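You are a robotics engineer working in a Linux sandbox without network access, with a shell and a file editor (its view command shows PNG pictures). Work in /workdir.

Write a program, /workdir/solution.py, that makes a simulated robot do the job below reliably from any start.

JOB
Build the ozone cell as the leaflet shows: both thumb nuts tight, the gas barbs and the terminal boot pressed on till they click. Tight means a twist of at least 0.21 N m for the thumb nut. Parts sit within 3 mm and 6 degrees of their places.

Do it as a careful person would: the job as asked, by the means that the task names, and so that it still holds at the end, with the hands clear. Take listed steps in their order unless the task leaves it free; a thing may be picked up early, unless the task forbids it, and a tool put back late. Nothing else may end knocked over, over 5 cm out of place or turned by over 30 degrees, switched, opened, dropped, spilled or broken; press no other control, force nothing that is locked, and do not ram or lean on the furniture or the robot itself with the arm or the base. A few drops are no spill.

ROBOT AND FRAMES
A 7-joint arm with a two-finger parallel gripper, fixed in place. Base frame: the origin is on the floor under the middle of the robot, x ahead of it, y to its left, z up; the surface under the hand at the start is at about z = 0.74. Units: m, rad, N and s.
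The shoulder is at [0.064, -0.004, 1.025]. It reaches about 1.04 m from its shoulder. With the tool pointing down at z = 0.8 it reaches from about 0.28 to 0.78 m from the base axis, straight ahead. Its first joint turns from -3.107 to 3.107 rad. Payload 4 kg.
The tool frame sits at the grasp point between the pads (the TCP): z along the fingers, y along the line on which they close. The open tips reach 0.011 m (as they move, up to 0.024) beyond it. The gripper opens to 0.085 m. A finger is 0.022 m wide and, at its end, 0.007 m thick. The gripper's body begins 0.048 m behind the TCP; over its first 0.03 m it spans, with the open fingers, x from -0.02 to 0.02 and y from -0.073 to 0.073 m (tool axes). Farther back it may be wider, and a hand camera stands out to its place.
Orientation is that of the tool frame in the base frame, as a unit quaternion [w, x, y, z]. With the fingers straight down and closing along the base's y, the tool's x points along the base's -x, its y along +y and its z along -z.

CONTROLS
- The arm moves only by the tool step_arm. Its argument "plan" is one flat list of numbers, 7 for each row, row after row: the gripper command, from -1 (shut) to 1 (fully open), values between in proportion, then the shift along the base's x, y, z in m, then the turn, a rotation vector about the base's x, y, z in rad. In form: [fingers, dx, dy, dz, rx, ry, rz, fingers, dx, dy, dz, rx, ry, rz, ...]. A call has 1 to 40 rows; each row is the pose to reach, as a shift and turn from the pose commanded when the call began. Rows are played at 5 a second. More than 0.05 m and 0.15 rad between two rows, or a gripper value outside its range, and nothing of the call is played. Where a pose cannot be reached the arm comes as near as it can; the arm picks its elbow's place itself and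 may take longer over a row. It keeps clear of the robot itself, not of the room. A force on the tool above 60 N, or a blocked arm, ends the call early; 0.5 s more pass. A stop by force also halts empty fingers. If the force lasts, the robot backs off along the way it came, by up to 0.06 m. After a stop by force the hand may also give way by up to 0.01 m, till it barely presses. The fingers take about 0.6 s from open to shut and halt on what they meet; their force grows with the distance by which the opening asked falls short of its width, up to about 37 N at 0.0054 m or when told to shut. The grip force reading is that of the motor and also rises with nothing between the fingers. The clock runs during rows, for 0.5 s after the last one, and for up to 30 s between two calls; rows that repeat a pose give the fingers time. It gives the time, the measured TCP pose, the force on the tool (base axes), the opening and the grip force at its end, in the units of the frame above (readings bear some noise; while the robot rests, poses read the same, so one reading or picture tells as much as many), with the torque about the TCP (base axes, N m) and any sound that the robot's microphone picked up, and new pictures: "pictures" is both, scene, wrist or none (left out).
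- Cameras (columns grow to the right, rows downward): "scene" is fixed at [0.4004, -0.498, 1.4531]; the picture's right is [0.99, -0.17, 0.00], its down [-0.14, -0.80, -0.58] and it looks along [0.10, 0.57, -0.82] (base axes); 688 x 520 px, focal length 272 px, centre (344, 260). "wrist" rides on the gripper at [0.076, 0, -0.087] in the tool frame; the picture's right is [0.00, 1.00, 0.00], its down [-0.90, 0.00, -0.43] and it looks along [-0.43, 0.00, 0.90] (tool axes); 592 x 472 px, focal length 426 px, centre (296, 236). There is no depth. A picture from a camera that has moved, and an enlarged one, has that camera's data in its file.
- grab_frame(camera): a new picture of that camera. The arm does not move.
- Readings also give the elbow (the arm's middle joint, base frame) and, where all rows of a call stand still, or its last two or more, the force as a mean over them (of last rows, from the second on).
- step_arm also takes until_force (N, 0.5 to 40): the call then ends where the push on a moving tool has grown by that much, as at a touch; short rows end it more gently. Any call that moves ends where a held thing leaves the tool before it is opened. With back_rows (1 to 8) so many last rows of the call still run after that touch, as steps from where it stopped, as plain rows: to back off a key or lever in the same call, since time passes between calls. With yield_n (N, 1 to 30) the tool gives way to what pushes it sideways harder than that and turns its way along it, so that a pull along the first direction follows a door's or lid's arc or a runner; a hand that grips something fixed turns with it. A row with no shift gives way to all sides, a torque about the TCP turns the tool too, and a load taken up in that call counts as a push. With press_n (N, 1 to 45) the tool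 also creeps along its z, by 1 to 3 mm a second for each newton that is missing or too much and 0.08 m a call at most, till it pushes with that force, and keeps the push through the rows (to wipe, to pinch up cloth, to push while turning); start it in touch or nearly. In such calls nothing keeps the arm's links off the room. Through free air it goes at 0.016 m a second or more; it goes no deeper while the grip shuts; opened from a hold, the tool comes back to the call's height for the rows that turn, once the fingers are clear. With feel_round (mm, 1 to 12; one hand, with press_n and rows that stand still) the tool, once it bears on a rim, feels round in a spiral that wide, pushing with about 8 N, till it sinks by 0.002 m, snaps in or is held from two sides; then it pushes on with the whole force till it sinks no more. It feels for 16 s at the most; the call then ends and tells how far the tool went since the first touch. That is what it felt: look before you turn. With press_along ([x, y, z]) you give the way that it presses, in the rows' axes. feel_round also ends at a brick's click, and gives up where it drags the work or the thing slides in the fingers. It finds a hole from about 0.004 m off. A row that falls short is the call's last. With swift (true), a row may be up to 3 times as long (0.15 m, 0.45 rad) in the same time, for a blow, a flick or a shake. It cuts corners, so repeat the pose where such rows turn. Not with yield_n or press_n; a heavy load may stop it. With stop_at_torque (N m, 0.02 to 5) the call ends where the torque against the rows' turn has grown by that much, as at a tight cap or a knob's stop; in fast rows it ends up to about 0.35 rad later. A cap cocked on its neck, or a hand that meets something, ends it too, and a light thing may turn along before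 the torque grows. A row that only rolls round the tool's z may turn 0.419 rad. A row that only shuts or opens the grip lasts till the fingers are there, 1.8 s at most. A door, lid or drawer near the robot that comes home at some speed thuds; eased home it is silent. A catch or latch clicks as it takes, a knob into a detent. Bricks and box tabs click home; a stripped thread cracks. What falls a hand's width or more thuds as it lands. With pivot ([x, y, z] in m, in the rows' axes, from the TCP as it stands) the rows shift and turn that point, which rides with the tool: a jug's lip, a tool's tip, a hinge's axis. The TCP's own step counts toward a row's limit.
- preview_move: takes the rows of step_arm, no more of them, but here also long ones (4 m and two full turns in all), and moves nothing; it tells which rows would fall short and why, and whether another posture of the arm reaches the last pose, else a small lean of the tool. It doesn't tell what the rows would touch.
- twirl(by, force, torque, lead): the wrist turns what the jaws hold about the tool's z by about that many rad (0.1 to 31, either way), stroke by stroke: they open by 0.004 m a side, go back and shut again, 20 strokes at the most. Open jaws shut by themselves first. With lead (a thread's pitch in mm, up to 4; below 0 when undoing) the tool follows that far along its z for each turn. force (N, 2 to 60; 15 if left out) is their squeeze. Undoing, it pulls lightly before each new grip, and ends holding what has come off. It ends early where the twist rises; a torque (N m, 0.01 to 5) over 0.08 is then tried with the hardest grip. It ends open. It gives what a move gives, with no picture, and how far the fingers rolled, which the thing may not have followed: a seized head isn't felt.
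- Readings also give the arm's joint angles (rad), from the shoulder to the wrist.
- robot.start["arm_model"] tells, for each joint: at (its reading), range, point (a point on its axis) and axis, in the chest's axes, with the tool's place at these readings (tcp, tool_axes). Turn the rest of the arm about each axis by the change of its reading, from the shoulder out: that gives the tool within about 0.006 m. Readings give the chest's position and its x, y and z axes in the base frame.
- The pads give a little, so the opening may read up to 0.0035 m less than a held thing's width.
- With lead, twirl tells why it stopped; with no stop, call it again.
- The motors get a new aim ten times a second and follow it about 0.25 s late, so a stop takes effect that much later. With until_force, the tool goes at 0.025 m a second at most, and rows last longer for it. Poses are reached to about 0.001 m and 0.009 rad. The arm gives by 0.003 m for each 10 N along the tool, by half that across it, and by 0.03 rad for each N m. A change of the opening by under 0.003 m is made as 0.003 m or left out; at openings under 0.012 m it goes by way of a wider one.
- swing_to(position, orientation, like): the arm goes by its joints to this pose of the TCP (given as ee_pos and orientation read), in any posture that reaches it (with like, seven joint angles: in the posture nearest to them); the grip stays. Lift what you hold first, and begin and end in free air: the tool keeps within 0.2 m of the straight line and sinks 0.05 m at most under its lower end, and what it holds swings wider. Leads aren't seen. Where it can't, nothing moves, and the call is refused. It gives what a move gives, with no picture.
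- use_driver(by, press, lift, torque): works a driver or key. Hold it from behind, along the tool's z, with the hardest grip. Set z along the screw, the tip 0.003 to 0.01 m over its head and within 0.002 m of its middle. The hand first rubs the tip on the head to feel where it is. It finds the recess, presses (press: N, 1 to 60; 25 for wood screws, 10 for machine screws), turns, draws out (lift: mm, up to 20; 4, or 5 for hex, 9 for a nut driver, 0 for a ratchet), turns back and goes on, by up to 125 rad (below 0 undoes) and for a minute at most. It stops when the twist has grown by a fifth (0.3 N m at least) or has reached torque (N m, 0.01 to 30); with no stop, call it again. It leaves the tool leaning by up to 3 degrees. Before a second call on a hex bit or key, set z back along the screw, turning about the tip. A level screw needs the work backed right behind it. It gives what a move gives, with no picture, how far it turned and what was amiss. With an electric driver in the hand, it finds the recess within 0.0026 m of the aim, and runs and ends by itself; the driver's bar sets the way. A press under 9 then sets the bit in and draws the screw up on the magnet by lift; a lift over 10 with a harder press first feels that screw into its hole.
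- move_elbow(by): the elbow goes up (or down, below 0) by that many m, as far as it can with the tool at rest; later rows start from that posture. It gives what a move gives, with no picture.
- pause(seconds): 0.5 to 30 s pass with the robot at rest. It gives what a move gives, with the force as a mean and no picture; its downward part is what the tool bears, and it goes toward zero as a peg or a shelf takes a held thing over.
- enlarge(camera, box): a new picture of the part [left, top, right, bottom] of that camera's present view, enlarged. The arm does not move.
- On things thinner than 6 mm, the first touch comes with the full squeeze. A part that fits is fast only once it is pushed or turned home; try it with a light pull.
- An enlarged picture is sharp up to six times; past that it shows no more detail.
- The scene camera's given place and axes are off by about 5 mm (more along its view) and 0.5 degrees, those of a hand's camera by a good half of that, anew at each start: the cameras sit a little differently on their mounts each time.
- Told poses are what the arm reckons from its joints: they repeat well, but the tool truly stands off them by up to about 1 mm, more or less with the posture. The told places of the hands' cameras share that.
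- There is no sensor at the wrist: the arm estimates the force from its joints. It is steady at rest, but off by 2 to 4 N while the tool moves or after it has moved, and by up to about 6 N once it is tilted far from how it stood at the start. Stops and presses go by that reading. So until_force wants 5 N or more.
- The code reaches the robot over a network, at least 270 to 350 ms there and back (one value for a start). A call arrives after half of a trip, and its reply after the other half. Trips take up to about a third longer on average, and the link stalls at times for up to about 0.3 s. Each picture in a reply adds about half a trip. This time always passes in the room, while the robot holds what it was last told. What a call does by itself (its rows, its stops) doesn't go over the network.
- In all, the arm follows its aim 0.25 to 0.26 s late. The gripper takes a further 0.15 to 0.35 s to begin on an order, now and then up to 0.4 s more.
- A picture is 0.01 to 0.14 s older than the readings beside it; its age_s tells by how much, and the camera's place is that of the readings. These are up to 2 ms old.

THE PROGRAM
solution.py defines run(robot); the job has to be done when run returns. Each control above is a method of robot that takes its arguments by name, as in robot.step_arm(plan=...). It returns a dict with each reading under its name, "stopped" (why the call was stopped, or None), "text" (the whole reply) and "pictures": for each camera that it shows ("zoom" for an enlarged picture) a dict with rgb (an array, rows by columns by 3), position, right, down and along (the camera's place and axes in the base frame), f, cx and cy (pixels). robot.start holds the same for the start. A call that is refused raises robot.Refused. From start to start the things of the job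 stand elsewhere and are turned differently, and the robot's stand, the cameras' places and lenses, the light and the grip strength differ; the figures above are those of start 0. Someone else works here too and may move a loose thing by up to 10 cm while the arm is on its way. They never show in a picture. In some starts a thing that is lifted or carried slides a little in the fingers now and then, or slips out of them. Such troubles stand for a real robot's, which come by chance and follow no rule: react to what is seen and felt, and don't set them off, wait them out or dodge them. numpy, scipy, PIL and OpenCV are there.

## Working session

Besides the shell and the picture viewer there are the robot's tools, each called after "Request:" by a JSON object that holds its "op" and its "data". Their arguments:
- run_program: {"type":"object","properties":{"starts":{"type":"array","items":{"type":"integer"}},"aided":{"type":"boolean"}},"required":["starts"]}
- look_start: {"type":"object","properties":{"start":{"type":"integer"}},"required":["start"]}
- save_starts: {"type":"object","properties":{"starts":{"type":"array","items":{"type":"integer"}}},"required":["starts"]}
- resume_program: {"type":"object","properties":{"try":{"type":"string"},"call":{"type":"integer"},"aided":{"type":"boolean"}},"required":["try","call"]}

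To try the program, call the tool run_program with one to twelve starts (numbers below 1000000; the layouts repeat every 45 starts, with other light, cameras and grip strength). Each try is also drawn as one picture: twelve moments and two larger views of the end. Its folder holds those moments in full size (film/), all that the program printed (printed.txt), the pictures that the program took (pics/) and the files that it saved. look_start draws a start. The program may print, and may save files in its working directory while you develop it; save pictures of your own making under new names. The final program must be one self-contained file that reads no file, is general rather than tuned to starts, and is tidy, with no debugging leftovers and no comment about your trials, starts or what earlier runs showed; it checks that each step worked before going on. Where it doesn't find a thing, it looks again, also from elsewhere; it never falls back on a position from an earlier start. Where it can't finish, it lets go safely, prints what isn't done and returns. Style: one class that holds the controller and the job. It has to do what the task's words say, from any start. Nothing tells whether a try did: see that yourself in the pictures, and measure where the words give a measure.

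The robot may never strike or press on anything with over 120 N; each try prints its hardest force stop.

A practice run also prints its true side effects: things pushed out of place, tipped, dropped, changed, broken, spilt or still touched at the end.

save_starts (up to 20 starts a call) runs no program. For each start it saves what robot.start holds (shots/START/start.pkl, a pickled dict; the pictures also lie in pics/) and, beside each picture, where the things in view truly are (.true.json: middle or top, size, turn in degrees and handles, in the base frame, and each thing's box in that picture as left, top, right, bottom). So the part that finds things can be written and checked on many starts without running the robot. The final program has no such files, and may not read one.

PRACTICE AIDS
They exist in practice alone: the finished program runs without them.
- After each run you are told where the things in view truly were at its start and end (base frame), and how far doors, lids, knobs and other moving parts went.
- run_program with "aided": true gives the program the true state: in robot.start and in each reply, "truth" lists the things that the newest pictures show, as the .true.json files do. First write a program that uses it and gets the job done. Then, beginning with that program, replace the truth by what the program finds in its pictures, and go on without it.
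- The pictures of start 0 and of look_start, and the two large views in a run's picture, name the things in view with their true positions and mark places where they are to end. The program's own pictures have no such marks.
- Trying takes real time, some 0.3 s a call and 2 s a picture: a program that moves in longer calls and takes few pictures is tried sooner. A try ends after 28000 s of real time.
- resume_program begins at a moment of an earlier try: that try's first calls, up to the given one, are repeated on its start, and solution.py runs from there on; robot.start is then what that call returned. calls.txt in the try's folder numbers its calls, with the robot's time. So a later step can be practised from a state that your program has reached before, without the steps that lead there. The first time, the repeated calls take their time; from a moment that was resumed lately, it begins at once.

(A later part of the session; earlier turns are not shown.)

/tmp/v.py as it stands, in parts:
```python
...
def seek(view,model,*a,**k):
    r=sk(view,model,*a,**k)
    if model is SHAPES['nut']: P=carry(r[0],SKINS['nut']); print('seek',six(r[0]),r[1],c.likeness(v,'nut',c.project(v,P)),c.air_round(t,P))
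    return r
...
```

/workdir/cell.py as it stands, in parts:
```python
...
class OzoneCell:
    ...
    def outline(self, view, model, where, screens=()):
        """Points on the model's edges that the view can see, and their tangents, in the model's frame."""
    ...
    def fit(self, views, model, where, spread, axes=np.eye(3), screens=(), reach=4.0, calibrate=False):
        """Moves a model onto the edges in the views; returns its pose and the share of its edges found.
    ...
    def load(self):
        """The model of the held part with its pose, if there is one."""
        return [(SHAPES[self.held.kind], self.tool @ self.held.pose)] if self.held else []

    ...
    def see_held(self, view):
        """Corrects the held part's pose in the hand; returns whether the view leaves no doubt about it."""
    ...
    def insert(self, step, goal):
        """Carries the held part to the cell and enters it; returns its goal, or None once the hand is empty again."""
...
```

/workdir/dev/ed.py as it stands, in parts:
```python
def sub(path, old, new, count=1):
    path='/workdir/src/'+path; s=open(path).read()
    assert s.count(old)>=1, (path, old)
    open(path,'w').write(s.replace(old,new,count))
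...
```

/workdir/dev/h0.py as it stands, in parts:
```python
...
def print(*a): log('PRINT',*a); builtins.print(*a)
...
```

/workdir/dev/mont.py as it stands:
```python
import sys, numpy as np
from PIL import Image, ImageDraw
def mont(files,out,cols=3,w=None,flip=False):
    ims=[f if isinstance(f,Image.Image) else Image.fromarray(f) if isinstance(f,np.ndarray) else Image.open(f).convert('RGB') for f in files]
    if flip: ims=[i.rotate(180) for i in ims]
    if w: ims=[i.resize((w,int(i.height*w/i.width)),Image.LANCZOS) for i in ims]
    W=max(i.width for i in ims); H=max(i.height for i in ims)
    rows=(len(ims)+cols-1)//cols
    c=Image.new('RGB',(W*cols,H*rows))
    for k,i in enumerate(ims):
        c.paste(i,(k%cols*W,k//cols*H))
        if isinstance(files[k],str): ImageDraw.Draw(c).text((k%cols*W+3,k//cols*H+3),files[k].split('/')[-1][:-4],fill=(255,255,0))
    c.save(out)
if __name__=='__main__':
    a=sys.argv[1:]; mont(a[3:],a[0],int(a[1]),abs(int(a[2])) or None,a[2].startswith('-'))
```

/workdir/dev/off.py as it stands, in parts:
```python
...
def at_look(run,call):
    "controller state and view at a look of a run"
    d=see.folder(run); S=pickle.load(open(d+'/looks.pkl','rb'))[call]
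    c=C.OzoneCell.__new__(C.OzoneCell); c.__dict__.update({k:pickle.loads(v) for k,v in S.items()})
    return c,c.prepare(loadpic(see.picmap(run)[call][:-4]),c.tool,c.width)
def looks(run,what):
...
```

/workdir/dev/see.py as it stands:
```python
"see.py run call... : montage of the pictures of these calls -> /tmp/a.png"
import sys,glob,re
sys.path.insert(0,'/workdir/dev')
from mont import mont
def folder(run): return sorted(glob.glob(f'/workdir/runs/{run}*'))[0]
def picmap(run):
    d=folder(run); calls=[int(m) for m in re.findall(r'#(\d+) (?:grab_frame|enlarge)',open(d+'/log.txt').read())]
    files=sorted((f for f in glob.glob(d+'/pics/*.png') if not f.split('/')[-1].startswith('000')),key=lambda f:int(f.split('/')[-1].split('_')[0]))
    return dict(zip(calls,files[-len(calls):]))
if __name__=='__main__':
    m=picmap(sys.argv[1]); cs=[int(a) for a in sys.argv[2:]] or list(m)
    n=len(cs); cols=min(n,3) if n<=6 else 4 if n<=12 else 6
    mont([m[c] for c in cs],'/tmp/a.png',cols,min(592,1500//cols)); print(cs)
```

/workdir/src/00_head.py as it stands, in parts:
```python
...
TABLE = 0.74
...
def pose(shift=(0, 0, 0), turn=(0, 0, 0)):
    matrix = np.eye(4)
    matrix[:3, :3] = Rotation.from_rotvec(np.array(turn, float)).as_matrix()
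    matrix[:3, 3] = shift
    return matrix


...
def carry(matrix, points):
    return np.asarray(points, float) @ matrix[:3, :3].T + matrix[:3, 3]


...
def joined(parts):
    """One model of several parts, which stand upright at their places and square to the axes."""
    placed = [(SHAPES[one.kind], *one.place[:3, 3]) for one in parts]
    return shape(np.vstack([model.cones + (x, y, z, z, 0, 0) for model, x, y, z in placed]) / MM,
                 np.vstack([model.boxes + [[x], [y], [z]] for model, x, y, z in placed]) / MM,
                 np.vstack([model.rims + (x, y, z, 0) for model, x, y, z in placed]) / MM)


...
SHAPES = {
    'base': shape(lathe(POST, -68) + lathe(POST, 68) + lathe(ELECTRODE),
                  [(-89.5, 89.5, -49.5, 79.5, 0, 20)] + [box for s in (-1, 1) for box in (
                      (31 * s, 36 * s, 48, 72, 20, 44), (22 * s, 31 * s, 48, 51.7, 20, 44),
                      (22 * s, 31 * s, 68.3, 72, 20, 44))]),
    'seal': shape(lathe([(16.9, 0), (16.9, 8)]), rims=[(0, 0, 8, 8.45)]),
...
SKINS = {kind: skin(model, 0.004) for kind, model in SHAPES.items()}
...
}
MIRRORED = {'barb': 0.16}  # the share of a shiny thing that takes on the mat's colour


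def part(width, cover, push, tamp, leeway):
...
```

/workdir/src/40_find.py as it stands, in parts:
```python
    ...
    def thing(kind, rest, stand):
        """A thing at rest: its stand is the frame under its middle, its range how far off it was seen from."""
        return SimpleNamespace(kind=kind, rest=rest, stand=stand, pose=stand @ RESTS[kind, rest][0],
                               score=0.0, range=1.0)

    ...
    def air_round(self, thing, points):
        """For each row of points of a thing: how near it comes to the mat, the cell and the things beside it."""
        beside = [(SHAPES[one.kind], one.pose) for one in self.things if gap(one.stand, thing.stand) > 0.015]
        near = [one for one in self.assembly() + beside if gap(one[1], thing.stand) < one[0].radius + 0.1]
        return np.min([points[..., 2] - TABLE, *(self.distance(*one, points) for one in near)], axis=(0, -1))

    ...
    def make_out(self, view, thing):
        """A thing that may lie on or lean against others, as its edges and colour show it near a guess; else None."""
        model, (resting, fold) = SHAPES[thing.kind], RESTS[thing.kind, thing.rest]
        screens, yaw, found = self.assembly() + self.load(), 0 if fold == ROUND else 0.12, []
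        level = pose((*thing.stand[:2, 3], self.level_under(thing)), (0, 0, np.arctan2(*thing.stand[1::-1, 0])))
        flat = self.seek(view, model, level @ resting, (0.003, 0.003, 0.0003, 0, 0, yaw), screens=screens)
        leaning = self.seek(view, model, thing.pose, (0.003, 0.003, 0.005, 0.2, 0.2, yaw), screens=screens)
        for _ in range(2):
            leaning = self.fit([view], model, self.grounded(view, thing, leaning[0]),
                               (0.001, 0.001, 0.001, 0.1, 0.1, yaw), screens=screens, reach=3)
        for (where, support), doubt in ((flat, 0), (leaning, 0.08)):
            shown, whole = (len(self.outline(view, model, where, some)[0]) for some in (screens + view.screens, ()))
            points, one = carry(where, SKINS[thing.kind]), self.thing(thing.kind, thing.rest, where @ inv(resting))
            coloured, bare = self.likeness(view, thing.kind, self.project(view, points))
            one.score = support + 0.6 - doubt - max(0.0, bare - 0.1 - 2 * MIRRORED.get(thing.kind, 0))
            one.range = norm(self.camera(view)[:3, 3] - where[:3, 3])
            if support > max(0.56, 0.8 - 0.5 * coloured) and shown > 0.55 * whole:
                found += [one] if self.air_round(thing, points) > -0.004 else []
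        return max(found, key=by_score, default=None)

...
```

```bash
cd /workdir; cat src/85_set.py; cat dev/h0.py dev/t1.py dev/t3.py; cat build.sh
```

```text
    # ------------------------------------------------------------------ setting a part into the cell

    def seat(self, step):
        """The pose at which a step's part belongs, going by the part that guides it."""
        if step.guide == 'base':
            return self.cell @ step.place
        guide = next(one for one in self.built if one.kind == step.guide)
        mouth = np.array([*step.place[:2, 3], step.bite - TABLE])
        offset = carry(guide.place @ inv(guide.meant), mouth) - mouth
        return self.cell @ pose((*offset[:2], 0)) @ step.place

    def see_held(self, view):
        """Corrects the held part's pose in the hand; returns whether the view leaves no doubt about it."""
        model, axes = SHAPES[self.held.kind], self.tool[:3, :3]
        squashed = self.tool @ np.diag([1, min(1.0, self.width / 0.034) if self.held.kind == 'seal' else 1, 1, 1])
        expected = squashed @ self.held.pose
        where, support = self.fit([view], model, expected, (0.0003, 0.0004, 0.0002, 0.003, 0.004, 0.004), axes, reach=5)
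        slid, better = self.seek(view, model, expected, (0.003, 0.0004, 0.003, 0.01, 0.12, 0.01), axes)
        where = inv(squashed) @ (slid if better > support + 0.15 else where)
        if max(support, better) > 0.35:
            self.held.pose = pose(where[:3, 3], turn_between(np.eye(4), where))
        return max(support, better) > 0.35

    def see_base(self, view, screens):
        """Corrects the pose of the base, going by it and the parts fixed to it; returns whether it is about there."""
        model = joined([one for one in self.built if one.kind in FIXED])
        screens = screens + [(SHAPES[one.kind], self.cell @ one.place) for one in self.built if one.kind not in FIXED]
        if len(self.outline(view, model, self.cell, screens + view.screens)[0]) < 80:
            return False
        spread = np.array([0.0006, 0.0006, 0.0004, 0.001, 0.001, 0.003])
        fits = [self.fit([view], model, self.cell, spread, screens=screens, reach=3)]
        if fits[0][1] < 0.7:
            fits.append(self.seek(view, model, self.cell, spread * (3.5, 3.5, 1.2, 1.5, 1.5, 2.5), screens=screens))
        where, support = fits[-1] if fits[-1][1] > fits[0][1] + 0.05 else fits[0]
        if support > 0.45:
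            self.cell = where
        return support > 0.45

    def see_guide(self, view, step):
        """Corrects the place of the part that guides a step's part."""
        for guide in self.built[1:]:
            if guide.kind == step.guide:
                others = [(SHAPES[one.kind], self.cell @ one.place) for one in self.built if one is not guide]
                spread = (0.0005, 0.0005, 0.0002, 0.004, 0.004, 0.003)
                where, _ = self.fit([view], SHAPES[guide.kind], self.cell @ guide.place, spread,
                                    screens=others + self.load(), reach=3)
                guide.place = inv(self.cell) @ where

    def see_seat(self, view, step):
        """Corrects the place of a step's seat, from one side if the held part hides it; returns whether it is there."""
        hover, seen = self.aim, self.see_base(view, self.load())
        if not seen:
            self.travel(max((lifted(hover, 0.02) @ pose((0, side, 0)) for side in (-0.06, 0.06)), key=self.slack))
            view = self.look()
            seen = self.see_base(view, self.load())
        if seen:
            self.see_guide(view, step)
        if gap(self.aim, hover) > 0.01:
            self.travel(hover)
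        return seen

    def aligned(self, step):
        """The held part's goal, turned as little as may be from how it hangs now."""
        seat = self.seat(step)
        turn = seat[:3, :3].T @ (self.tool @ self.held.pose)[:3, :3]
        angle = np.arctan2(turn[1, 0] - turn[0, 1], turn[0, 0] + turn[1, 1])
        return seat @ spin(np.round(angle / np.pi) * np.pi if step.kind in ('head', 'fan') else angle)

    def foot(self):
        """The height of the held part's foot."""
        return (self.tool @ self.held.pose)[2, 3]

    def insert(self, step, goal):
        """Carries the held part to the cell and enters it; returns its goal, or None once the hand is empty again."""
        lost = False
        for attempt in range(5):
            hover = self.hover_over(goal @ inv(self.held.pose), step)
            self.travel(hover)
            if not self.holds():
                break
            view = self.look()
            if not self.see_held(view):
                break
            lost = not self.see_seat(view, step) and not lost
            if lost:
                self.find_cell()
            elif self.holds() and angle_between(self.tool @ self.held.pose, self.aligned(step)) < 0.1:
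                goal = self.enter(step, self.aligned(step), NUDGES[:13 if attempt else 7])
                if goal is not None:
                    return goal
                self.move(level_with(self.aim, hover))
            effort, goal = self.placing(self.held, step, self.obstacles())
            if effort == np.inf:
                break
        if self.holds():
            self.park(self.held.rest, step)
        else:
            self.recover()
        return None

    def enter(self, step, goal, nudges):
        """Brings the held part down until it has entered its seat or has slipped out over it.

        Returns the goal that let it in, or None."""
        tool, tight = goal @ inv(self.held.pose), step.kind == 'seal'
        to_bite = step.bite - goal[2, 3]
        self.move(level_with(tool, self.aim), lifted(tool, step.clear + 0.006 - goal[2, 3]), stride=0.02)
        if tight and self.holds() and not self.move(lifted(tool, to_bite + 0.003), until_force=5):
            self.move(self.aim, grip=0)
        for along, across in nudges:
            nudge = pose(along * np.cross(tool[:3, 1], (0, 0, 1)) + across * tool[:3, 1])
            tried = nudge @ tool
            if along or across:
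                self.move(lifted(level_with(tried, self.tool), 0.003))
            if self.holds():
                self.move(lifted(tried, to_bite - (0.02 if tight else 0.008)), until_force=18 if tight else 5)
            if not self.holds() or self.foot() < step.bite - (0.002 if tight else 0.004):
                self.cell = nudge @ self.cell
                return nudge @ goal
        return None

    def push(self, tool, force):
        """Pushes down to a little beyond a pose, till something clicks or bears a force; then eases off."""
        clicks = self.clicks
        self.move(tool, until_force=float(np.clip(force - self.reply['ft_force'][2], 5, 30)))
        for _ in range(40):
            if self.clicks > clicks or self.reply['ft_force'][2] > force - 2 or self.tool[2, 3] < tool[2, 3] - 0.004:
                break
            self.move(lifted(self.aim, -0.004))
        self.move(level_with(self.aim, self.tool))

    def bring_home(self, step, tool):
        """Takes a part that has entered its seat as far as the grip is good for, and lets go of it."""
        if self.holds() and step.kind in (*RINGS, 'nut'):
            self.move(self.release_pose(tool, step), until_force=PARTS[step.kind].push)
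        elif self.holds() and step.kind != 'seal':
            self.push(tool, PARTS[step.kind].push)
        self.let_go(PARTS[step.kind].width)

    def rise(self, step, place, tool):
        """Backs off and looks how far above its place in the cell a part sits; None where it isn't to be seen there."""
        hover, spread = self.hover_over(tool, step), (0.0008, 0.0008, 0.002, 0.01, 0.01, 0.004)
        self.move(level_with(self.aim, hover), grip=PARTS[step.kind].width + PLAY)
        for spot in (hover, pose((hover - tool)[:3, 3] * (1, 1, 0) + (0, 0, 0.04)) @ hover):
            self.travel(spot)
            view = self.look()
            self.see_base(view, [(SHAPES[step.kind], self.cell @ place)])
            goal, screens = self.cell @ place, self.assembly()
            fits = [self.fit([view], SHAPES[step.kind], lifted(goal, height), spread, screens=screens, reach=3)
                    for height in np.arange(0, step.clear - step.height, 0.004)]
            where, support = max(fits, key=second)
            if support > 0.4:
                return where[2, 3] - goal[2, 3]
        return None

    def tamp(self, step, tool, start, end, force):
        """Presses a part down with the fingertips on its top, between two heights above a pose.

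        Returns the height at which it bears the force, or None where nothing stops the fingers."""
        opening, hover = PARTS[step.kind].tamp, self.hover_over(tool, step)
        self.travel(hover, opening + PLAY)
        self.move(level_with(tool, hover))
        if self.move(lifted(tool, max(start, end) + 0.008), until_force=8):
            self.move(lifted(self.aim, 0.004))
        self.move(self.aim, grip=opening)
        self.push(lifted(tool, end), force)
        height = self.tool[2, 3] - tool[2, 3]
        self.move(lifted(self.aim, 0.004))
        self.move(self.aim, grip=opening + PLAY)
        self.move(level_with(self.aim, hover))
        return height if height > end - 0.003 else None

    def tighten(self, goal):
        """Screws a nut that sits on its stud down till the twist is as wanted; returns False where the nut is gone."""
        width = PARTS['nut'].width
        place = (*goal[:2, 3], NUT_GRIP_HEIGHT + tip_reach(width))
        self.travel(lifted(hand_pose(place, polar(place)[1], 0), 0.025), width + PLAY)
        for squeeze in (15, 15, 15, 25, 25, 25, 30, 30):
            grip = hand_pose(place, np.arctan2(*self.tool[1::-1, 0]), 0)
            self.move(lifted(grip, max(0.0, self.aim[2, 3] - grip[2, 3])), grip=width + PLAY)
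            if self.move(grip, until_force=8):
                break
            self.note(self.robot.twirl(by=31.0, force=squeeze, lead=THREAD_PITCH, torque=NUT_TORQUE))
            self.aim, stop = self.tool, self.reply['stopped'] or ''
            if 'torque' in stop or 'nothing' in stop:
                self.move(self.aim, grip=width + PLAY)
                self.move(lifted(self.aim, 0.04))
                return 'torque' in stop
        self.move(lifted(self.aim, 0.04), grip=width + PLAY)
        raise RuntimeError('the nut does not get tight')

    def secure(self, step, goal):
        """Brings a part that has entered its seat home and checks it, by sight or else by touch.

        Returns the part's place in the cell, or None where it isn't there."""
        handling, clicks = PARTS[step.kind], self.clicks
        tool, place = goal @ inv(self.held.pose), inv(self.cell) @ goal
        self.bring_home(step, tool)
        if step.kind == 'nut' and (self.rise(step, place, tool) is None or not self.tighten(self.cell @ place)):
            return None
        pressed = self.clicks > clicks if step.kind in CLICKING else step.kind != 'seal'
        for attempt in range(4):
            rise = self.rise(step, place, tool)
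            if pressed and rise is not None and rise < handling.leeway:
                return place
            start = step.clear - step.height if rise is None else rise
            tool, end = self.tamping(step, self.cell @ place, start)
            height = self.tamp(step, tool, start, end, min(handling.push + 6 * attempt, 54))
            if height is None and rise is None:
                return None
            # Where the hand has no room to take the first seal all the way down, the tube does that.
            if (height is not None and height < 0.0028) or (end > 0 and step is STEPS[0]):
                return place
            pressed = True
        raise RuntimeError(f'the {step.kind} does not go home')

    def install(self, step):
        """Sets a step's part into the cell, and fetches it again whenever it is lost on the way."""
        for _ in range(8):
            goal = self.insert(step, self.fetch(step))
            if goal is None:
                continue
            place = self.secure(step, goal)
            if place is not None:
                self.built.append(SimpleNamespace(kind=step.kind, place=place, meant=place))
                return
            self.find_cell()
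            self.search(step.kind)
        raise RuntimeError(f'the {step.kind} does not go into its place')

    # ------------------------------------------------------------------ the job

    def withdraw(self):
        """Leaves the hand empty, open and clear of the work."""
        if self.held and self.holds():
            self.move(lifted(self.aim, max(0.0, TABLE + 0.175 - self.foot())))
            self.park(self.held.rest)
        self.held = None
        self.look_down(0.45, polar(self.tool[:3, 3])[1], 1.3)

    def work(self):
        """Builds the cell step by step, and tells how far it got."""
        try:
            self.survey()
            for step in STEPS:
                self.install(step)
            print('The cell is built: both nuts are tight, and the boot, the barbs and the fan are home.')
        except (RuntimeError, self.robot.Refused) as trouble:
            left = ', '.join(step.kind for step in STEPS[max(0, len(self.built) - 1):])
            print(f'The cell is not finished, as {trouble}. Not done: {left}.')
        try:
            self.withdraw()
        except (RuntimeError, self.robot.Refused) as trouble:
            print(f'The hand could not withdraw, as {trouble}.')


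def run(robot):
    OzoneCell(robot).work()


# ---- dev harness
import pickle, time, os
np.set_printoptions(precision=2, suppress=True, linewidth=170)
LOG=open('log.txt','w')
import builtins
def log(*a): builtins.print(*a,file=LOG,flush=True)
def six(T): return np.r_[T[:3,3]*1000,np.degrees(Rotation.from_matrix(T[:3,:3]).as_rotvec())]
def brief(x):
    if isinstance(x,np.ndarray) and x.shape==(4,4): return 'T'+str((x[:3,3]*1000).round(1))
    if isinstance(x,SimpleNamespace):
        if hasattr(x,'effort'): return f'plan({x.effort:.2f}'+(f' rest={x.rest} lean={np.degrees(np.arccos(-x.tool[2,2].clip(-1,1))):.0f})' if hasattr(x,'tool') else ')')
        if hasattr(x,'stand'): return f'{x.kind}/{x.rest[0]}{(x.stand[:2,3]*1000).round(0)}s{x.score:.2f}'
        if hasattr(x,'kind'): return x.kind
        return 'model' if hasattr(x,'cones') else 'view'
    if isinstance(x,list) and x and isinstance(x[0],tuple): return f'[{len(x)}]'
    if isinstance(x,(list,tuple)): return '('+' '.join(brief(i) for i in x)+')'
    if isinstance(x,(float,np.floating)): return f'{x:.3g}'
    return str(x)
class Spy:
    def __init__(s,r): s.r=r; s.start=r.start; s.Refused=r.Refused; s.n=0; s.quiet=False; s.states={}; s.last={}
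    def __getattr__(s,name):
        def f(**k):
            s.n+=1
            try: r=getattr(s.r,name)(**k)
            except s.Refused as e: log(f'   #{s.n} {name} REFUSED',e,np.round(k.get('like',0),2)); raise
            if r.get('truth'): s.last=r
            if name in('grab_frame','enlarge'): log(f'   #{s.n} {name}'); return r
            if s.quiet: return r
            extra={a:b for a,b in r.items() if not a.startswith('stop') and a not in('truth','text','pictures','stopped','clock','ee_pos','orientation','ft_force','moment','gripper_width','grip_force','joint angles','elbow','chest position','chest axes','arm_model',"joints allow a turn about the tool's z of",'mean force')}
            log(f'   #{s.n} {name}',f"{len(k['plan'])//7}r" if 'plan' in k else '',{a:b for a,b in k.items() if a not in('plan','position','orientation','like')} or '','t',r.get('clock'),(np.array(r['ee_pos'])*1000),'F',np.round(r.get('mean force',r['ft_force'])),'w',r['gripper_width'],r['grip_force'],(r['stopped'] or '').replace('the force on the tool changed by as much as was asked; the commanded pose now lies on','FORCE;'+' '*99)[:110].strip(),extra or '',(np.array(r['joint angles']),np.round(k['like'],2)) if 'like' in k and abs(np.array(r['joint angles'])-k['like']).max()>0.2 else '')
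            return r
        return f
def trace(name,show_args=True):
    g=getattr(OzoneCell,name)
    def f(self,*a,**k):
        t=time.process_time(); r=g(self,*a,**k); log(name,brief(a) if show_args else '','->',brief(r),f'{time.process_time()-t:.1f}s'); return r
    setattr(OzoneCell,name,f)
for n in ('plan','confirm','take','park','search','see_held','see_base','enter','insert','push','rise','tighten','install','find_cell','tamp','tamping','scan','secure','recover','rake'): trace(n)
trace('observe',False)
_fit=OzoneCell.fit
def fit(self,views,model,where,*a,**k):
    T,s=_fit(self,views,model,where,*a,**k)
    import sys
    who=sys._getframe(1).f_code.co_name
    if who in ('see_held','see_base','see_guide','calibrate'):
        log('      fit',[n for n in SHAPES if SHAPES[n] is model],'d',np.r_[(carry(T,model.middle)-carry(where,model.middle))*1000,np.degrees(turn_between(where,T))],round(s,2))
    return T,s
OzoneCell.fit=fit
STATE=('mirages','astray','snags','drift','on_hand','mount','aim','grip','things','built','cell','held','clutter','inland','clicks')
def save(c,tag):
    pickle.dump({k:getattr(c,k) for k in STATE},open(f'state_{tag}.pkl','wb')); log('== saved',tag,'at call',c.robot.n)
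def restore(robot,path):
    c=OzoneCell.__new__(OzoneCell); c.robot=Spy(robot); c.mirages=[]; c.astray=set(); c.snags=np.zeros((0,3)); c.__dict__.update(pickle.load(open(path,'rb')))
    c.note(robot.start if 'ee_pos' in robot.start else robot.pause(seconds=0.5)); return c

_seek=OzoneCell.seek
def seek(self,view,model,where,*a,**k):
    T,s=_seek(self,view,model,where,*a,**k); log('      seek',[n for n in SHAPES if SHAPES[n] is model],'d',np.r_[self.tool[:3,:3].T@(carry(T,model.middle)-carry(where,model.middle))*1000,np.degrees(self.tool[:3,:3].T@turn_between(where,T))],round(s,2)); return T,s
OzoneCell.seek=seek
_look=OzoneCell.look
def look(self):
    v=_look(self); self.robot.states[self.robot.n]={k:pickle.dumps(getattr(self,k)) for k in STATE+('tool','width') if k not in ('clutter','inland')}; return v
OzoneCell.look=look
_install=OzoneCell.install
def install(self,step):
    k=[i for i,s in enumerate(STEPS) if s is step][0]; log('==== step',k,step.kind); save(self,f'step{k}'); return _install(self,step)
OzoneCell.install=install
def print(*a): log('PRINT',*a); builtins.print(*a)
def guarded(c,f):
    import traceback
    try: f()
    except Exception as e: log(traceback.format_exc()); print('FAILED',repr(e))
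    pickle.dump(c.robot.states,open('looks.pkl','wb'))

def run(robot):
    c=OzoneCell(Spy(robot)); guarded(c,c.work)
def run(robot):
    c=restore(robot,'/workdir/runs/028_start46/state_step0.pkl')
    for n in ('clutter','inland'):
        if getattr(c,n).shape[0]==80: setattr(c,n,np.pad(getattr(c,n),((10,0),(0,0))))
    trace('rake')
    def job():
        for k in range(2):
            h=c.known('head')[0]
            ends=carry(h.stand,[(s*0.06,0,0) for s in(-1,1)]); r,b=min(map(polar,ends)) if k==0 else polar(h.stand[:3,3])
            hand=hand_pose((0,0,0),b,0.35)
            P=[pose(around(r+d,b,TABLE+0.004)-fingertip(hand,0)[0])@hand for d in(-0.05,0.035 if k==0 else 0.03)]
            c.travel(lifted(P[0],HOVER),0); c.move(lifted(P[0],0.03)); c.move(*P,until_force=10); c.move(lifted(c.aim,HOVER)); c.forget(h)
            c.observe(c.look_down(0.68,b,1.2)); h=c.known('head')[0]
            log('HEAD',polar(h.stand[:3,3]),np.degrees(wrapped(2*(np.arctan2(*h.stand[1::-1,0])-polar(h.stand[:3,3])[1]))/2))
        c.fetch(STEPS[12]); c.withdraw()
    guarded(c,job)
#!/bin/bash
cd /workdir; cat src/*.py > cell.py; cp cell.py solution.py
if [ -n "$1" ]; then cat "$@" >> solution.py; fi
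python3 -m py_compile solution.py
```

```bash
cd /workdir; cat dev/off.py dev/margins.py dev/t_conf.py dev/t_scan.py dev/ed.py; ls runs | tail -30; nproc; free -g
```

```text
"offline helpers"
import sys,glob,pickle,json,numpy as np,cv2
from PIL import Image
sys.path[:0]=['/workdir','/workdir/dev']
np.set_printoptions(precision=2,suppress=True,linewidth=170)
from mont import mont
import cell as C
from cell import *
C.OzoneCell.astray=set(); C.OzoneCell.mirages=[]; C.OzoneCell.inland=np.ones((len(RADII),len(BEARINGS))); C.OzoneCell.snags=np.zeros((0,3))
def blank():
    c=C.OzoneCell.__new__(C.OzoneCell); c.mount=np.eye(4); c.things=[]; c.fitted=[]; c.cell=None; c.mat=None; c.heights=None; c.held=None
    return c
def T_of(p):
    T=pose(p['tcp']); T[:3,:3]=p['R']; return T
def data():
    for f in sorted(glob.glob('/workdir/runs/008_start*/data.pkl'),key=lambda f:int(f.split('start')[1].split('/')[0])): yield int(f.split('start')[1].split('/')[0]),pickle.load(open(f,'rb'))
def true_cell(D):
    b=[t for t in D['truth'] if t['name']=='cell base'][0]
    return pose((*b['centre'][:2],TABLE),(0,0,np.radians(b['yaw'])))@pose((0,-0.015,0))
def overlay(c,v,items,scale=2,crop=True,screens=(),pad=12):
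    im=cv2.resize(v.rgb,None,fx=scale,fy=scale,interpolation=cv2.INTER_CUBIC); allp=[]
    for m,T in items:
        m=SHAPES[m] if isinstance(m,str) else m
        P,t=c.outline(v,m,T,[*screens,*v.screens])
        if not len(P): continue
        px,n=c.normals(v,T,P,t); miss,ok=c.match(v,px,n,1.5); allp.append(px)
        for p,k in zip(px,ok&(abs(miss)<0.8)): cv2.circle(im,tuple(np.round(((p+.5)*scale-.5)*8).astype(int)),6,(0,255,0) if k else (255,0,255),-1,shift=3)
    if crop and allp:
        a=np.vstack(allp); l,t=np.maximum(a.min(0)-pad,0)*scale; r,b=(a.max(0)+pad)*scale; im=im[int(t):int(b),int(l):int(r)]
    return im
def loadpic(path):
    p=json.load(open(path+'.json')); p['rgb']=np.array(Image.open(path+'.png').convert('RGB')); return p
def state(run,tag):
    c=C.OzoneCell.__new__(C.OzoneCell); c.__dict__.update(pickle.load(open(glob.glob(f'/workdir/runs/{run}*/state_{tag}.pkl')[0],'rb'))); return c
def view_of(c,run,n,width=0.05):
    p=loadpic(glob.glob(f'/workdir/runs/{run}*/pics/{n:03d}_*.png')[0][:-4]); c.tool=c.told_pose(p)@np.linalg.inv(c.on_hand if hasattr(c,'on_hand') else c.lens.told); c.width=width
    return c.prepare(p,c.tool,width)
def show(*ims):
    h=max(i.shape[0] for i in ims); Image.fromarray(np.hstack([np.pad(i,((0,h-i.shape[0]),(0,4),(0,0))) for i in ims])).save('/tmp/a.png')
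def six(T): return np.r_[T[:3,3]*1000,np.degrees(Rotation.from_matrix(T[:3,:3]).as_rotvec())]
import see,re
def at_look(run,call):
    "controller state and view at a look of a run"
    d=see.folder(run); S=pickle.load(open(d+'/looks.pkl','rb'))[call]
    c=C.OzoneCell.__new__(C.OzoneCell); c.__dict__.update({k:pickle.loads(v) for k,v in S.items()})
    return c,c.prepare(loadpic(see.picmap(run)[call][:-4]),c.tool,c.width)
def looks(run,what):
    "calls of the pictures that were followed by a log line starting with what"
    out=[]; call=None; kind=None
    for l in open(see.folder(run)+'/log.txt'):
        if m:=re.search(r'#(\d+) grab_frame',l): call=int(m[1])
        if l.startswith('==== step'): kind=l.split()[-1]
        if l.startswith(what): out.append((kind,call))
    return out
"margins.py RUN... : the lowest scores of the sightings"
import glob,re,collections,sys
d=collections.defaultdict(list); h=collections.defaultdict(list); b=collections.defaultdict(list)
for f in sorted(sum((glob.glob(f'/workdir/runs/{r}_*/log.txt') for r in sys.argv[1:]),[])):
    L=open(f).readlines(); kind=None
    for i,l in enumerate(L):
        if l.startswith('==== step'): kind=l.split()[-1]
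        m=re.match(r'confirm \((\w+)/.*-> \w+/.*s(\d\.\d+) ',l)
        if m:
            spot=any(m[1]+'/' in x and 's'+m[2] in x for x in L[i-8:i] if x.startswith('observe'))
            d[m[1]+('' if spot else '*')].append(float(m[2]))
        if l.startswith('see_held'): h[kind].append(float(L[i-1].split()[-1]))
        if l.startswith('see_base'): b[kind].append(max((float(x.split()[-1]) for x in L[i-2:i] if ' d [' in x),default=0))
for k in sorted(d): print(k,len(d[k]),sorted(d[k])[:10])
print('held',*(f'{k} {sorted(v)[:4]}' for k,v in h.items()))
print('base',*(f'{k} {sorted(v)[:4]}' for k,v in b.items()))
"t_conf.py PART/N : confirm() again on stored pictures where spot() did not show the thing"
import sys,time; PART,N=map(int,sys.argv[1].split('/')); sys.argv=sys.argv[:1]; sys.path.insert(0,'/workdir/dev')
from t_scan import *
import os
runs=[os.path.basename(d) for d in sorted(glob.glob('/workdir/runs/03[23]_*')+glob.glob('/workdir/runs/026_*'))]
same=tot=0
for run in runs[PART::N]:
    L=open(see.folder(run)+'/log.txt').readlines(); S=pickle.load(open(see.folder(run)+'/looks.pkl','rb')); calls=sorted(S); call=None
    for i,l in enumerate(L):
        if m:=re.search(r'#(\d+) grab_frame',l): call=int(m[1])
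        m=re.match(r'confirm \((\w+)/(\w)\[(.*?)\]s\S+\) -> (.*) \S+s$',l)
        if not m or L[i-1].startswith('observe'): continue
        xy=np.array(m[3].split(),float)/1000
        P=[t for k in calls[max(0,calls.index(call)-3):calls.index(call)] for t in pickle.loads(S[k]['things']) if t.kind==m[1] and t.rest[0]==m[2] and np.linalg.norm(t.stand[:2,3]-xy)<0.0012]
        if not P: continue
        c,v=at_look(run,call); c.inland=inland(run); c.look=lambda:v; c.mirages=[]
        r=c.confirm(P[-1]); tot+=1
        o=re.search(r'\[(.*?)\]',m[4]); o=o and np.array(o[1].split(),float)
        if (r is None)==(o is None) and (r is None or (np.linalg.norm(r.stand[:2,3]*1000-o)<1.3 and r.stand[2,2]>0.9999)): same+=1
        else: print(run,call,m[1],m[2],'old',m[4],'new',r and (r.stand[:3,3]*1000,round(np.degrees(np.arccos(r.stand[2,2].clip(-1,1)))),round(r.score,2)),flush=True)
print(same,'of',tot)
"t_scan.py PART/N [episodes]: what observe+scan find in the stored searches"
import sys,time; sys.path.insert(0,'/workdir/dev')
from off import *
from functools import lru_cache
E=pickle.load(open('/workdir/dev/episodes.pkl','rb'))
E[96].truth=(np.array([0.659,0.155,0.884]),0)
@lru_cache(None)
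def inland(run):
    s=pickle.load(open(see.folder(run)+'/state_step0.pkl','rb')); m=s.get('inland')
    if m is None: m=np.float32(s['bare'])*0.05 if 'bare' in s else np.ones((91,174))
    return np.pad(m,((91-len(m),0),(0,0)))
@lru_cache(None)
def clutter(run):
    m=pickle.load(open(see.folder(run)+'/state_step0.pkl','rb'))['clutter']; return np.pad(m,((91-len(m),0),(0,0)))
def views(e,n=6):
    for call in e.calls[:n]:
        c,v=at_look(e.run,call); c.inland=inland(e.run); c.clutter=clutter(e.run); c.astray={e.kind}; c.mirages=[]; c.snags=np.zeros((0,3))
        c0,_=at_look(e.run,e.calls[0]); c.things=[t for t in c.things if (t.kind,t.rest) in RESTS and (t.kind!=e.kind or any(o.kind==e.kind and gap(o.stand,t.stand)<0.01 for o in c0.things))]
        yield call,c,v
if __name__=='__main__':
  part,n=map(int,sys.argv[1].split('/')); only=list(map(int,sys.argv[2:]))
  for k,e in list(enumerate(E)):
    if not e.scans or (only and k not in only) or k%n!=part: continue
    out=[]; t=time.time(); m=0
    for call,c,v in views(e):
        k0=len(c.known(e.kind)); c.observe(v,e.kind); m+=1
        def tag(f):
            mid=carry(f.pose,SHAPES[f.kind].middle); d=(mid-e.truth[0])*1000 if e.truth else np.full(3,999.)
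            return f"{f.rest[0]}{f.score:.2f}"+(f"+({np.hypot(*d[:2]):.0f},{d[2]:.0f},t{np.degrees(np.arccos(f.pose[2,2].clip(-1,1))):.0f})" if np.hypot(*d[:2])<25 else 'X')
        if len(c.known(e.kind))>k0: out.append('obs:'+tag(c.things[-1] if c.things[-1].kind==e.kind else c.known(e.kind)[0])); continue
        F=sorted(c.scan(v,e.kind),key=lambda f:-f.score); out.append(tag(F[0]) if F else '-')
    print(k,e.kind,e.truth and (round(e.truth[0][2]*1000-740),e.truth[1]),' '.join(out),f'{(time.time()-t)/m:.1f}s',flush=True)
def sub(path, old, new, count=1):
    path='/workdir/src/'+path; s=open(path).read()
    assert s.count(old)>=1, (path, old)
    open(path,'w').write(s.replace(old,new,count))
def between(path, start, end, new):
    path='/workdir/src/'+path; s=open(path).read(); i=s.index(start); j=s.index(end,i+1) if end else len(s)
    open(path,'w').write(s[:i]+new+s[j:])
028_start14
028_start16
028_start17
028_start19
028_start46
028_start52
028_start55
029_start46
030_start4
031_start4
032_start48
032_start50
032_start53
032_start59
032_start60
032_start61
032_start63
032_start97
033_start20
033_start21
033_start22
033_start23
033_start24
033_start25
033_start26
033_start27
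033_start28
033_start29
033_start30
033_start31
2
               total        used        free      shared  buff/cache   available
Mem:               3           0           3           0           0           3
Swap:              0           0           0
```

```bash
cd /workdir; python3 dev/margins.py 033; cat > dev/t_base.py <<'E'
"t_base.py : see_base again on stored pictures of the late steps, with several choices of the fixed parts"
import sys; sys.path.insert(0,'/workdir/dev')
from off import *
import os,collections
res=collections.defaultdict(list)
for run in [os.path.basename(d) for d in sorted(glob.glob('/workdir/runs/033_*'))]:
    for kind,call in looks(run,'see_held'):
        if kind not in ('boot','barb','fan','nut'): continue
        row=[]
        for fixed in (('base','head','nut','boot','barb'),('base','head','boot','barb'),('base','head')):
            c,v=at_look(run,call); c.see_held(v); c0=c.cell.copy()
            model=joined([o for o in c.built if o.kind in fixed]); scr=c.load()+[(SHAPES[o.kind],c.cell@o.place) for o in c.built if o.kind not in fixed]
            spread=np.array([0.0006,0.0006,0.0004,0.001,0.001,0.003])
            T,s=c.fit([v],model,c.cell,spread,screens=scr,reach=3); n=len(c.outline(v,model,c.cell,scr+v.screens)[0])
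            # wrong places
            bad=max(c.seek(v,model,pose((dx,dy,0))@c.cell,spread*(3.5,3.5,1.2,1.5,1.5,2.5),screens=scr)[1] for dx,dy in ((0.025,0),(0,-0.025))) if call%3==0 else 0
            row.append(f'{s:.2f} n{n} bad{bad:.2f} d{((T-c0)[:3,3]*1000).round(1)}'); res[kind,len(fixed)].append(s)
        print(run[4:],call,kind,' | '.join(row),flush=True)
for k in sorted(res): print(k,np.round(sorted(res[k])[:5],2),np.median(res[k]).round(2))
E
python3 dev/t_base.py
```

```text
barb 26 [1.41, 1.42, 1.43, 1.43, 1.44, 1.44, 1.45, 1.46, 1.47, 1.5]
boot 13 [1.56, 1.56, 1.58, 1.6, 1.62, 1.63, 1.63, 1.63, 1.65, 1.65]
disc 57 [1.72, 1.74, 1.76, 1.76, 1.77, 1.77, 1.77, 1.78, 1.78, 1.78]
disc* 1 [1.54]
fan 9 [1.68, 1.74, 1.77, 1.81, 1.83, 1.84, 1.85, 1.85, 1.85]
fan* 1 [1.55]
head 10 [1.7, 1.71, 1.74, 1.76, 1.76, 1.77, 1.81, 1.81, 1.83, 1.84]
head* 2 [1.4, 1.44]
nut 19 [1.48, 1.5, 1.52, 1.53, 1.53, 1.55, 1.56, 1.58, 1.59, 1.59]
nut* 1 [1.27]
seal 30 [1.72, 1.76, 1.77, 1.79, 1.79, 1.79, 1.79, 1.81, 1.82, 1.82]
seal* 1 [1.44]
spacer 49 [1.53, 1.55, 1.58, 1.58, 1.59, 1.59, 1.6, 1.61, 1.61, 1.63]
tube 11 [1.84, 1.89, 1.91, 1.91, 1.91, 1.92, 1.92, 1.92, 1.93, 1.93]
held seal [0.61, 0.65, 0.66, 0.67] tube [0.84, 0.85, 0.85, 0.87] disc [0.7, 0.71, 0.71, 0.71] spacer [0.63, 0.63, 0.64, 0.65] head [0.71, 0.71, 0.71, 0.72] nut [0.62, 0.65, 0.67, 0.69] boot [0.72, 0.73, 0.75, 0.77] barb [0.72, 0.75, 0.77, 0.79] fan [0.88, 0.89, 0.89, 0.9]
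base seal [0.65, 0.65, 0.65, 0.67] tube [0.68, 0.71, 0.73, 0.73] disc [0.68, 0.69, 0.69, 0.69] spacer [0.68, 0.69, 0.69, 0.69] head [0.0, 0.65, 0.65, 0.66] nut [0.53, 0.6, 0.61, 0.61] boot [0.55, 0.57, 0.6, 0.66] barb [0.6, 0.6, 0.61, 0.63] fan [0.53, 0.53, 0.58, 0.59]
start20 328 nut 0.65 n1474 bad0.00 d[-0.3 -0.2 -0.1] | 0.65 n1474 bad0.00 d[-0.3 -0.2 -0.1] | 0.65 n1474 bad0.00 d[-0.3 -0.2 -0.1]
start20 374 nut 0.46 n621 bad0.00 d[0.7 0.4 0. ] | 0.46 n621 bad0.00 d[0.7 0.4 0. ] | 0.46 n621 bad0.00 d[0.7 0.4 0. ]
start20 409 boot 0.53 n587 bad0.00 d[0.2 0.4 0.1] | 0.55 n453 bad0.00 d[0.2 0.4 0.1] | 0.55 n453 bad0.00 d[0.2 0.4 0.1]
start20 432 barb 0.55 n460 bad0.27 d[-0.1 -0.5  0.1] | 0.53 n325 bad0.24 d[ 0.4 -0.3  0.2] | 0.65 n245 bad0.33 d[ 0.5 -0.3  0.1]
start20 469 barb 0.26 n622 bad0.00 d[ 0.2  0.  -0. ] | 0.28 n471 bad0.00 d[-0.3  0.4  0.2] | 0.27 n186 bad0.00 d[-0.3  0.5  0.2]
start20 490 fan 0.50 n1091 bad0.00 d[ 0.1 -0.9 -0.1] | 0.50 n1091 bad0.00 d[ 0.1 -0.9 -0.1] | 0.50 n1016 bad0.00 d[ 0.1 -0.9 -0. ]
start22 317 nut 0.61 n1316 bad0.00 d[ 0.2  0.  -0.1] | 0.61 n1316 bad0.00 d[ 0.2  0.  -0.1] | 0.61 n1316 bad0.00 d[ 0.2  0.  -0.1]
start22 347 nut 0.59 n548 bad0.00 d[ 0.4  0.1 -0.2] | 0.59 n548 bad0.00 d[ 0.4  0.1 -0.2] | 0.59 n548 bad0.00 d[ 0.4  0.1 -0.2]
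start22 382 boot 0.23 n246 bad0.00 d[0.  0.  0.1] | 0.21 n101 bad0.00 d[ 0.1  0.  -0. ] | 0.21 n101 bad0.00 d[ 0.1  0.  -0. ]
start22 424 barb 0.61 n381 bad0.00 d[-0.1  0.3 -0. ] | 0.67 n231 bad0.00 d[-0.   0.3 -0.2] | 0.71 n176 bad0.00 d[-0.   0.4 -0.2]
start22 449 barb 0.68 n347 bad0.00 d[0.4 0.1 0.1] | 0.77 n213 bad0.00 d[0.4 0.1 0.1] | 0.84 n89 bad0.00 d[0.  0.1 0. ]
start22 472 fan 0.59 n1034 bad0.00 d[ 0.  -0.2 -0.3] | 0.59 n1034 bad0.00 d[ 0.  -0.2 -0.3] | 0.58 n991 bad0.00 d[ 0.  -0.2 -0.3]
start23 323 nut 0.75 n975 bad0.00 d[-0.   0.2  0.2] | 0.75 n975 bad0.00 d[-0.   0.2  0.2] | 0.75 n975 bad0.00 d[-0.   0.2  0.2]
start23 365 nut 0.58 n981 bad0.00 d[ 0.3 -0.3 -0. ] | 0.58 n970 bad0.00 d[ 0.3 -0.3 -0. ] | 0.58 n970 bad0.00 d[ 0.3 -0.3 -0. ]
start23 401 boot 0.40 n205 bad0.00 d[ 0.5 -0.1  0.1] | 0.36 n114 bad0.00 d[ 0.5 -0.1  0.2] | 0.36 n114 bad0.00 d[ 0.5 -0.1  0.2]
start23 453 barb 0.68 n466 bad0.26 d[-0.5  0.9 -0. ] | 0.71 n331 bad0.36 d[-0.5  0.9 -0.1] | 0.82 n246 bad0.37 d[-0.5  0.9 -0. ]
start23 481 barb 0.59 n583 bad0.00 d[-0.1 -0.4  0.1] | 0.57 n448 bad0.00 d[-0.1 -0.4  0.1] | 0.74 n147 bad0.00 d[ 0.1 -0.5  0.1]
start23 506 fan 0.43 n1210 bad0.00 d[-0.   0.2  0.1] | 0.56 n1024 bad0.00 d[-0.3  0.5 -0.1] | 0.67 n474 bad0.00 d[-0.3  0.6 -0.3]
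start24 340 nut 0.69 n1019 bad0.00 d[-0.1  0.1  0.1] | 0.69 n1019 bad0.00 d[-0.1  0.1  0.1] | 0.69 n1019 bad0.00 d[-0.1  0.1  0.1]
start24 370 nut 0.66 n1035 bad0.00 d[ 0.8 -0.3  0. ] | 0.66 n1021 bad0.00 d[ 0.8 -0.3  0. ] | 0.66 n1021 bad0.00 d[ 0.8 -0.3  0. ]
start24 418 boot 0.32 n244 bad0.00 d[ 0.  -0.1  0.3] | 0.30 n102 bad0.00 d[ 0.2  0.4 -0.2] | 0.30 n102 bad0.00 d[ 0.2  0.4 -0.2]
start24 450 barb 0.67 n371 bad0.26 d[0.1 1.  0.2] | 0.71 n236 bad0.32 d[0.1 1.  0.2] | 0.73 n172 bad0.32 d[0.4 0.9 0.3]
start24 482 barb 0.67 n516 bad0.00 d[-0.4 -1.   0.3] | 0.35 n381 bad0.00 d[-0.3 -0.3 -0. ] | 0.85 n125 bad0.00 d[-0.5 -1.1  0.4]
start24 509 fan 0.26 n1228 bad0.00 d[-0.1 -0.  -0. ] | 0.26 n1024 bad0.00 d[-0.1 -0.  -0. ] | 0.41 n478 bad0.00 d[-0.2  0.5  0.1]
start25 313 nut 0.65 n893 bad0.00 d[ 0.  -0.4  0.2] | 0.65 n893 bad0.00 d[ 0.  -0.4  0.2] | 0.65 n893 bad0.00 d[ 0.  -0.4  0.2]
start25 343 nut 0.79 n1196 bad0.00 d[-0.4  0.3  0.1] | 0.79 n1191 bad0.00 d[-0.4  0.3  0.1] | 0.79 n1191 bad0.00 d[-0.4  0.3  0.1]
start25 374 boot 0.64 n596 bad0.00 d[ 0.6 -0.8  0.3] | 0.63 n462 bad0.00 d[ 0.6 -0.8  0.2] | 0.63 n462 bad0.00 d[ 0.6 -0.8  0.2]
start25 411 barb 0.66 n463 bad0.33 d[0.4 0.  0.2] | 0.65 n328 bad0.37 d[0.4 0.1 0.2] | 0.77 n246 bad0.41 d[ 0.3 -0.5  0.4]
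start25 435 barb 0.73 n653 bad0.30 d[-0.1  0.9  0.2] | 0.77 n518 bad0.29 d[-0.1  1.   0.3] | 0.85 n190 bad0.49 d[-0.1  0.9  0.1]
start25 464 fan 0.62 n1061 bad0.00 d[-0.7 -0.6 -0.1] | 0.62 n1061 bad0.00 d[-0.7 -0.6 -0.1] | 0.62 n1001 bad0.00 d[-0.7 -0.6 -0.1]
start27 311 nut 0.73 n1131 bad0.00 d[0.2 0.  0.1] | 0.73 n1131 bad0.00 d[0.2 0.  0.1] | 0.73 n1131 bad0.00 d[0.2 0.  0.1]
start27 341 nut 0.80 n910 bad0.00 d[ 0.1  0.  -0.1] | 0.80 n910 bad0.00 d[ 0.1  0.  -0.1] | 0.80 n910 bad0.00 d[ 0.1  0.  -0.1]
start27 395 boot 0.77 n583 bad0.00 d[0.6 0.5 0.1] | 0.77 n449 bad0.00 d[0.6 0.5 0.1] | 0.77 n449 bad0.00 d[0.6 0.5 0.1]
start27 417 barb 0.64 n457 bad0.32 d[ 0.4 -0.8  0.4] | 0.61 n321 bad0.33 d[ 0.4 -0.8  0.4] | 0.60 n248 bad0.33 d[ 0.4 -0.8  0.5]
start27 454 barb 0.72 n632 bad0.00 d[-0.3  0.5  0.1] | 0.76 n497 bad0.00 d[-0.3  0.6  0.1] | 0.84 n178 bad0.00 d[-0.2  0.5 -0.2]
start27 478 fan 0.57 n1117 bad0.00 d[-0.7 -0.4 -0.2] | 0.57 n1117 bad0.00 d[-0.7 -0.4 -0.2] | 0.54 n1022 bad0.00 d[-0.7 -0.3  0.2]
start28 299 nut 0.74 n548 bad0.00 d[0.4 0.1 0.1] | 0.74 n548 bad0.00 d[0.4 0.1 0.1] | 0.74 n548 bad0.00 d[0.4 0.1 0.1]
start28 330 nut 0.67 n1372 bad0.25 d[-0.3  0.3 -0. ] | 0.67 n1249 bad0.28 d[-0.4  0.3  0. ] | 0.67 n1249 bad0.28 d[-0.4  0.3  0. ]
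start28 364 boot 0.32 n246 bad0.00 d[ 0.1 -0.3  0.1] | 0.33 n108 bad0.00 d[-0.3 -0.2 -0.1] | 0.33 n108 bad0.00 d[-0.3 -0.2 -0.1]
start28 394 barb 0.70 n351 bad0.00 d[ 0.1 -0.   0. ] | 0.72 n217 bad0.00 d[ 0.  -0.1  0. ] | 0.72 n166 bad0.00 d[ 0.3 -0.  -0. ]
start28 421 barb 0.59 n327 bad0.00 d[ 0.4  0.5 -0.4] | 0.68 n194 bad0.00 d[-0.2  0.7 -0.4] | 0.66 n105 bad0.00 d[ 0.6  0.6 -0.4]
start28 447 fan 0.60 n998 bad0.39 d[-0.5 -0.2 -0.2] | 0.60 n998 bad0.39 d[-0.5 -0.2 -0.2] | 0.60 n930 bad0.37 d[-0.5 -0.2 -0.2]
start29 375 nut 0.73 n915 bad0.20 d[-0.1  0.2  0.2] | 0.73 n915 bad0.20 d[-0.1  0.2  0.2] | 0.73 n915 bad0.20 d[-0.1  0.2  0.2]
start29 405 nut 0.65 n1233 bad0.24 d[-0.2  0.3  0. ] | 0.65 n1233 bad0.24 d[-0.2  0.3  0. ] | 0.65 n1233 bad0.24 d[-0.2  0.3  0. ]
start29 454 boot 0.67 n261 bad0.00 d[-0.4 -0.3 -0. ] | 0.79 n106 bad0.00 d[-0.4 -0.3 -0.1] | 0.79 n106 bad0.00 d[-0.4 -0.3 -0.1]
start29 480 barb 0.69 n480 bad0.19 d[ 0.4 -0.   0. ] | 0.70 n345 bad0.21 d[ 0.4 -0.1  0. ] | 0.74 n250 bad0.26 d[0.6 0.  0. ]
start29 505 barb 0.53 n580 bad0.00 d[-0.2  0.4  0.1] | 0.61 n446 bad0.00 d[-0.3  0.8  0.2] | 0.68 n144 bad0.00 d[-0.2  0.3  0.1]
start29 532 fan 0.57 n993 bad0.00 d[-0.3 -0.6  0. ] | 0.57 n993 bad0.00 d[-0.3 -0.6  0. ] | 0.57 n956 bad0.00 d[-0.3 -0.7  0.1]
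start30 320 nut 0.56 n907 bad0.00 d[-0.1 -0.1  0.2] | 0.56 n907 bad0.00 d[-0.1 -0.1  0.2] | 0.56 n907 bad0.00 d[-0.1 -0.1  0.2]
start30 350 nut 0.66 n1220 bad0.00 d[ 0.  -0.1 -0. ] | 0.66 n1220 bad0.00 d[ 0.  -0.1 -0. ] | 0.66 n1220 bad0.00 d[ 0.  -0.1 -0. ]
start30 395 boot 0.59 n226 bad0.00 d[0.3 0.2 0.5] | 0.56 n87 bad0.00 d[0.3 0.3 0.3] | 0.56 n87 bad0.00 d[0.3 0.3 0.3]
start30 434 barb 0.59 n421 bad0.00 d[ 0.2 -0.2  0.2] | 0.66 n255 bad0.00 d[ 0.1 -0.7  0.3] | 0.60 n199 bad0.00 d[-0.  -0.4  0.3]
start30 460 barb 0.58 n544 bad0.00 d[0.  1.  0.4] | 0.41 n410 bad0.00 d[0.2 0.3 0.2] | 0.76 n133 bad0.00 d[-0.   0.9  0.4]
start30 486 fan 0.58 n1046 bad0.19 d[-0.8 -0.8 -0.3] | 0.58 n1046 bad0.19 d[-0.8 -0.8 -0.3] | 0.58 n996 bad0.17 d[-0.8 -0.8 -0.3]
start31 348 nut 0.74 n834 bad0.23 d[-0.2  0.2  0.2] | 0.74 n834 bad0.23 d[-0.2  0.2  0.2] | 0.74 n834 bad0.23 d[-0.2  0.2  0.2]
start31 385 nut 0.70 n997 bad0.00 d[-0.2 -0.1  0.1] | 0.70 n965 bad0.00 d[-0.2 -0.1  0.1] | 0.70 n965 bad0.00 d[-0.2 -0.1  0.1]
start31 421 boot 0.66 n258 bad0.00 d[ 0.3 -0.7  0.5] | 0.68 n145 bad0.00 d[ 0.3 -0.6  0.6] | 0.68 n145 bad0.00 d[ 0.3 -0.6  0.6]
start31 448 barb 0.60 n253 bad0.00 d[0.3 0.1 0. ] | 0.57 n120 bad0.00 d[ 0.2  0.1 -0.1] | 0.50 n104 bad0.00 d[ 0.2  0.1 -0. ]
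start31 474 barb 0.66 n354 bad0.22 d[-0.2 -0.2  0. ] | 0.65 n221 bad0.23 d[-0.2 -0.2 -0. ] | 0.72 n108 bad0.33 d[-0.2 -0.2  0. ]
start31 501 fan 0.32 n1090 bad0.20 d[ 0.1  0.6 -0.2] | 0.32 n1090 bad0.20 d[ 0.1  0.6 -0.2] | 0.32 n1016 bad0.21 d[ 0.4 -0.   0. ]
('barb', 2) [0.27 0.5  0.6  0.6  0.65] 0.73
('barb', 4) [0.28 0.35 0.41 0.53 0.57] 0.66
('barb', 5) [0.26 0.53 0.55 0.58 0.59] 0.65
('boot', 2) [0.21 0.3  0.33 0.36 0.55] 0.55
('boot', 4) [0.21 0.3  0.33 0.36 0.55] 0.55
('boot', 5) [0.23 0.32 0.32 0.4  0.53] 0.56
('fan', 2) [0.32 0.41 0.5  0.54 0.57] 0.57
('fan', 4) [0.26 0.32 0.5  0.56 0.57] 0.57
('fan', 5) [0.26 0.32 0.43 0.5  0.57] 0.57
('nut', 2) [0.46 0.56 0.58 0.59 0.61] 0.67
('nut', 4) [0.46 0.56 0.58 0.59 0.61] 0.67
('nut', 5) [0.46 0.56 0.58 0.59 0.61] 0.67
```

```bash
cd /workdir; python3 - <<'E'
import sys; sys.path.insert(0,'dev')
from ed import *
sub('00_head.py',"""MIRRORED = {'barb': 0.16}  # the share of a shiny thing that takes on the mat's colour
""","""MIRRORED = {'barb': 0.16}  # the share of a shiny thing that takes on the mat's colour
KNURLED = {'nut': 0.15}  # the share of a rough thing's edges that strays from its model
""")
sub('40_find.py',"""        for (where, support), doubt in ((flat, 0), (leaning, 0.08)):
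            shown,""","""        points = carry(leaning[0], SKINS[thing.kind])
        propped = self.air_round(thing, np.maximum(points, (-9, -9, TABLE + 0.005))) < 0.004
        for (where, support), doubt in ((flat, 0), (leaning, 0.08 if propped else 0.25)):
            shown,""")
sub('40_find.py',"""            if support > max(0.56, 0.8 - 0.5 * coloured) and shown > 0.55 * whole:""","""            if support + KNURLED.get(thing.kind, 0) > max(0.56, 0.8 - 0.5 * coloured) and shown > 0.55 * whole:""")
E
./build.sh; (python3 dev/t_conf.py 0/2 > /tmp/c0.txt 2>&1 & python3 dev/t_conf.py 1/2 > /tmp/c1.txt 2>&1; wait); cat /tmp/c0.txt /tmp/c1.txt
```

```text
16 of 16
032_start59 267 disc u old disc/u[579. 215.]s1.48 new (array([579.16, 214.93, 752.21]), 26, 1.4)
27 of 28
```

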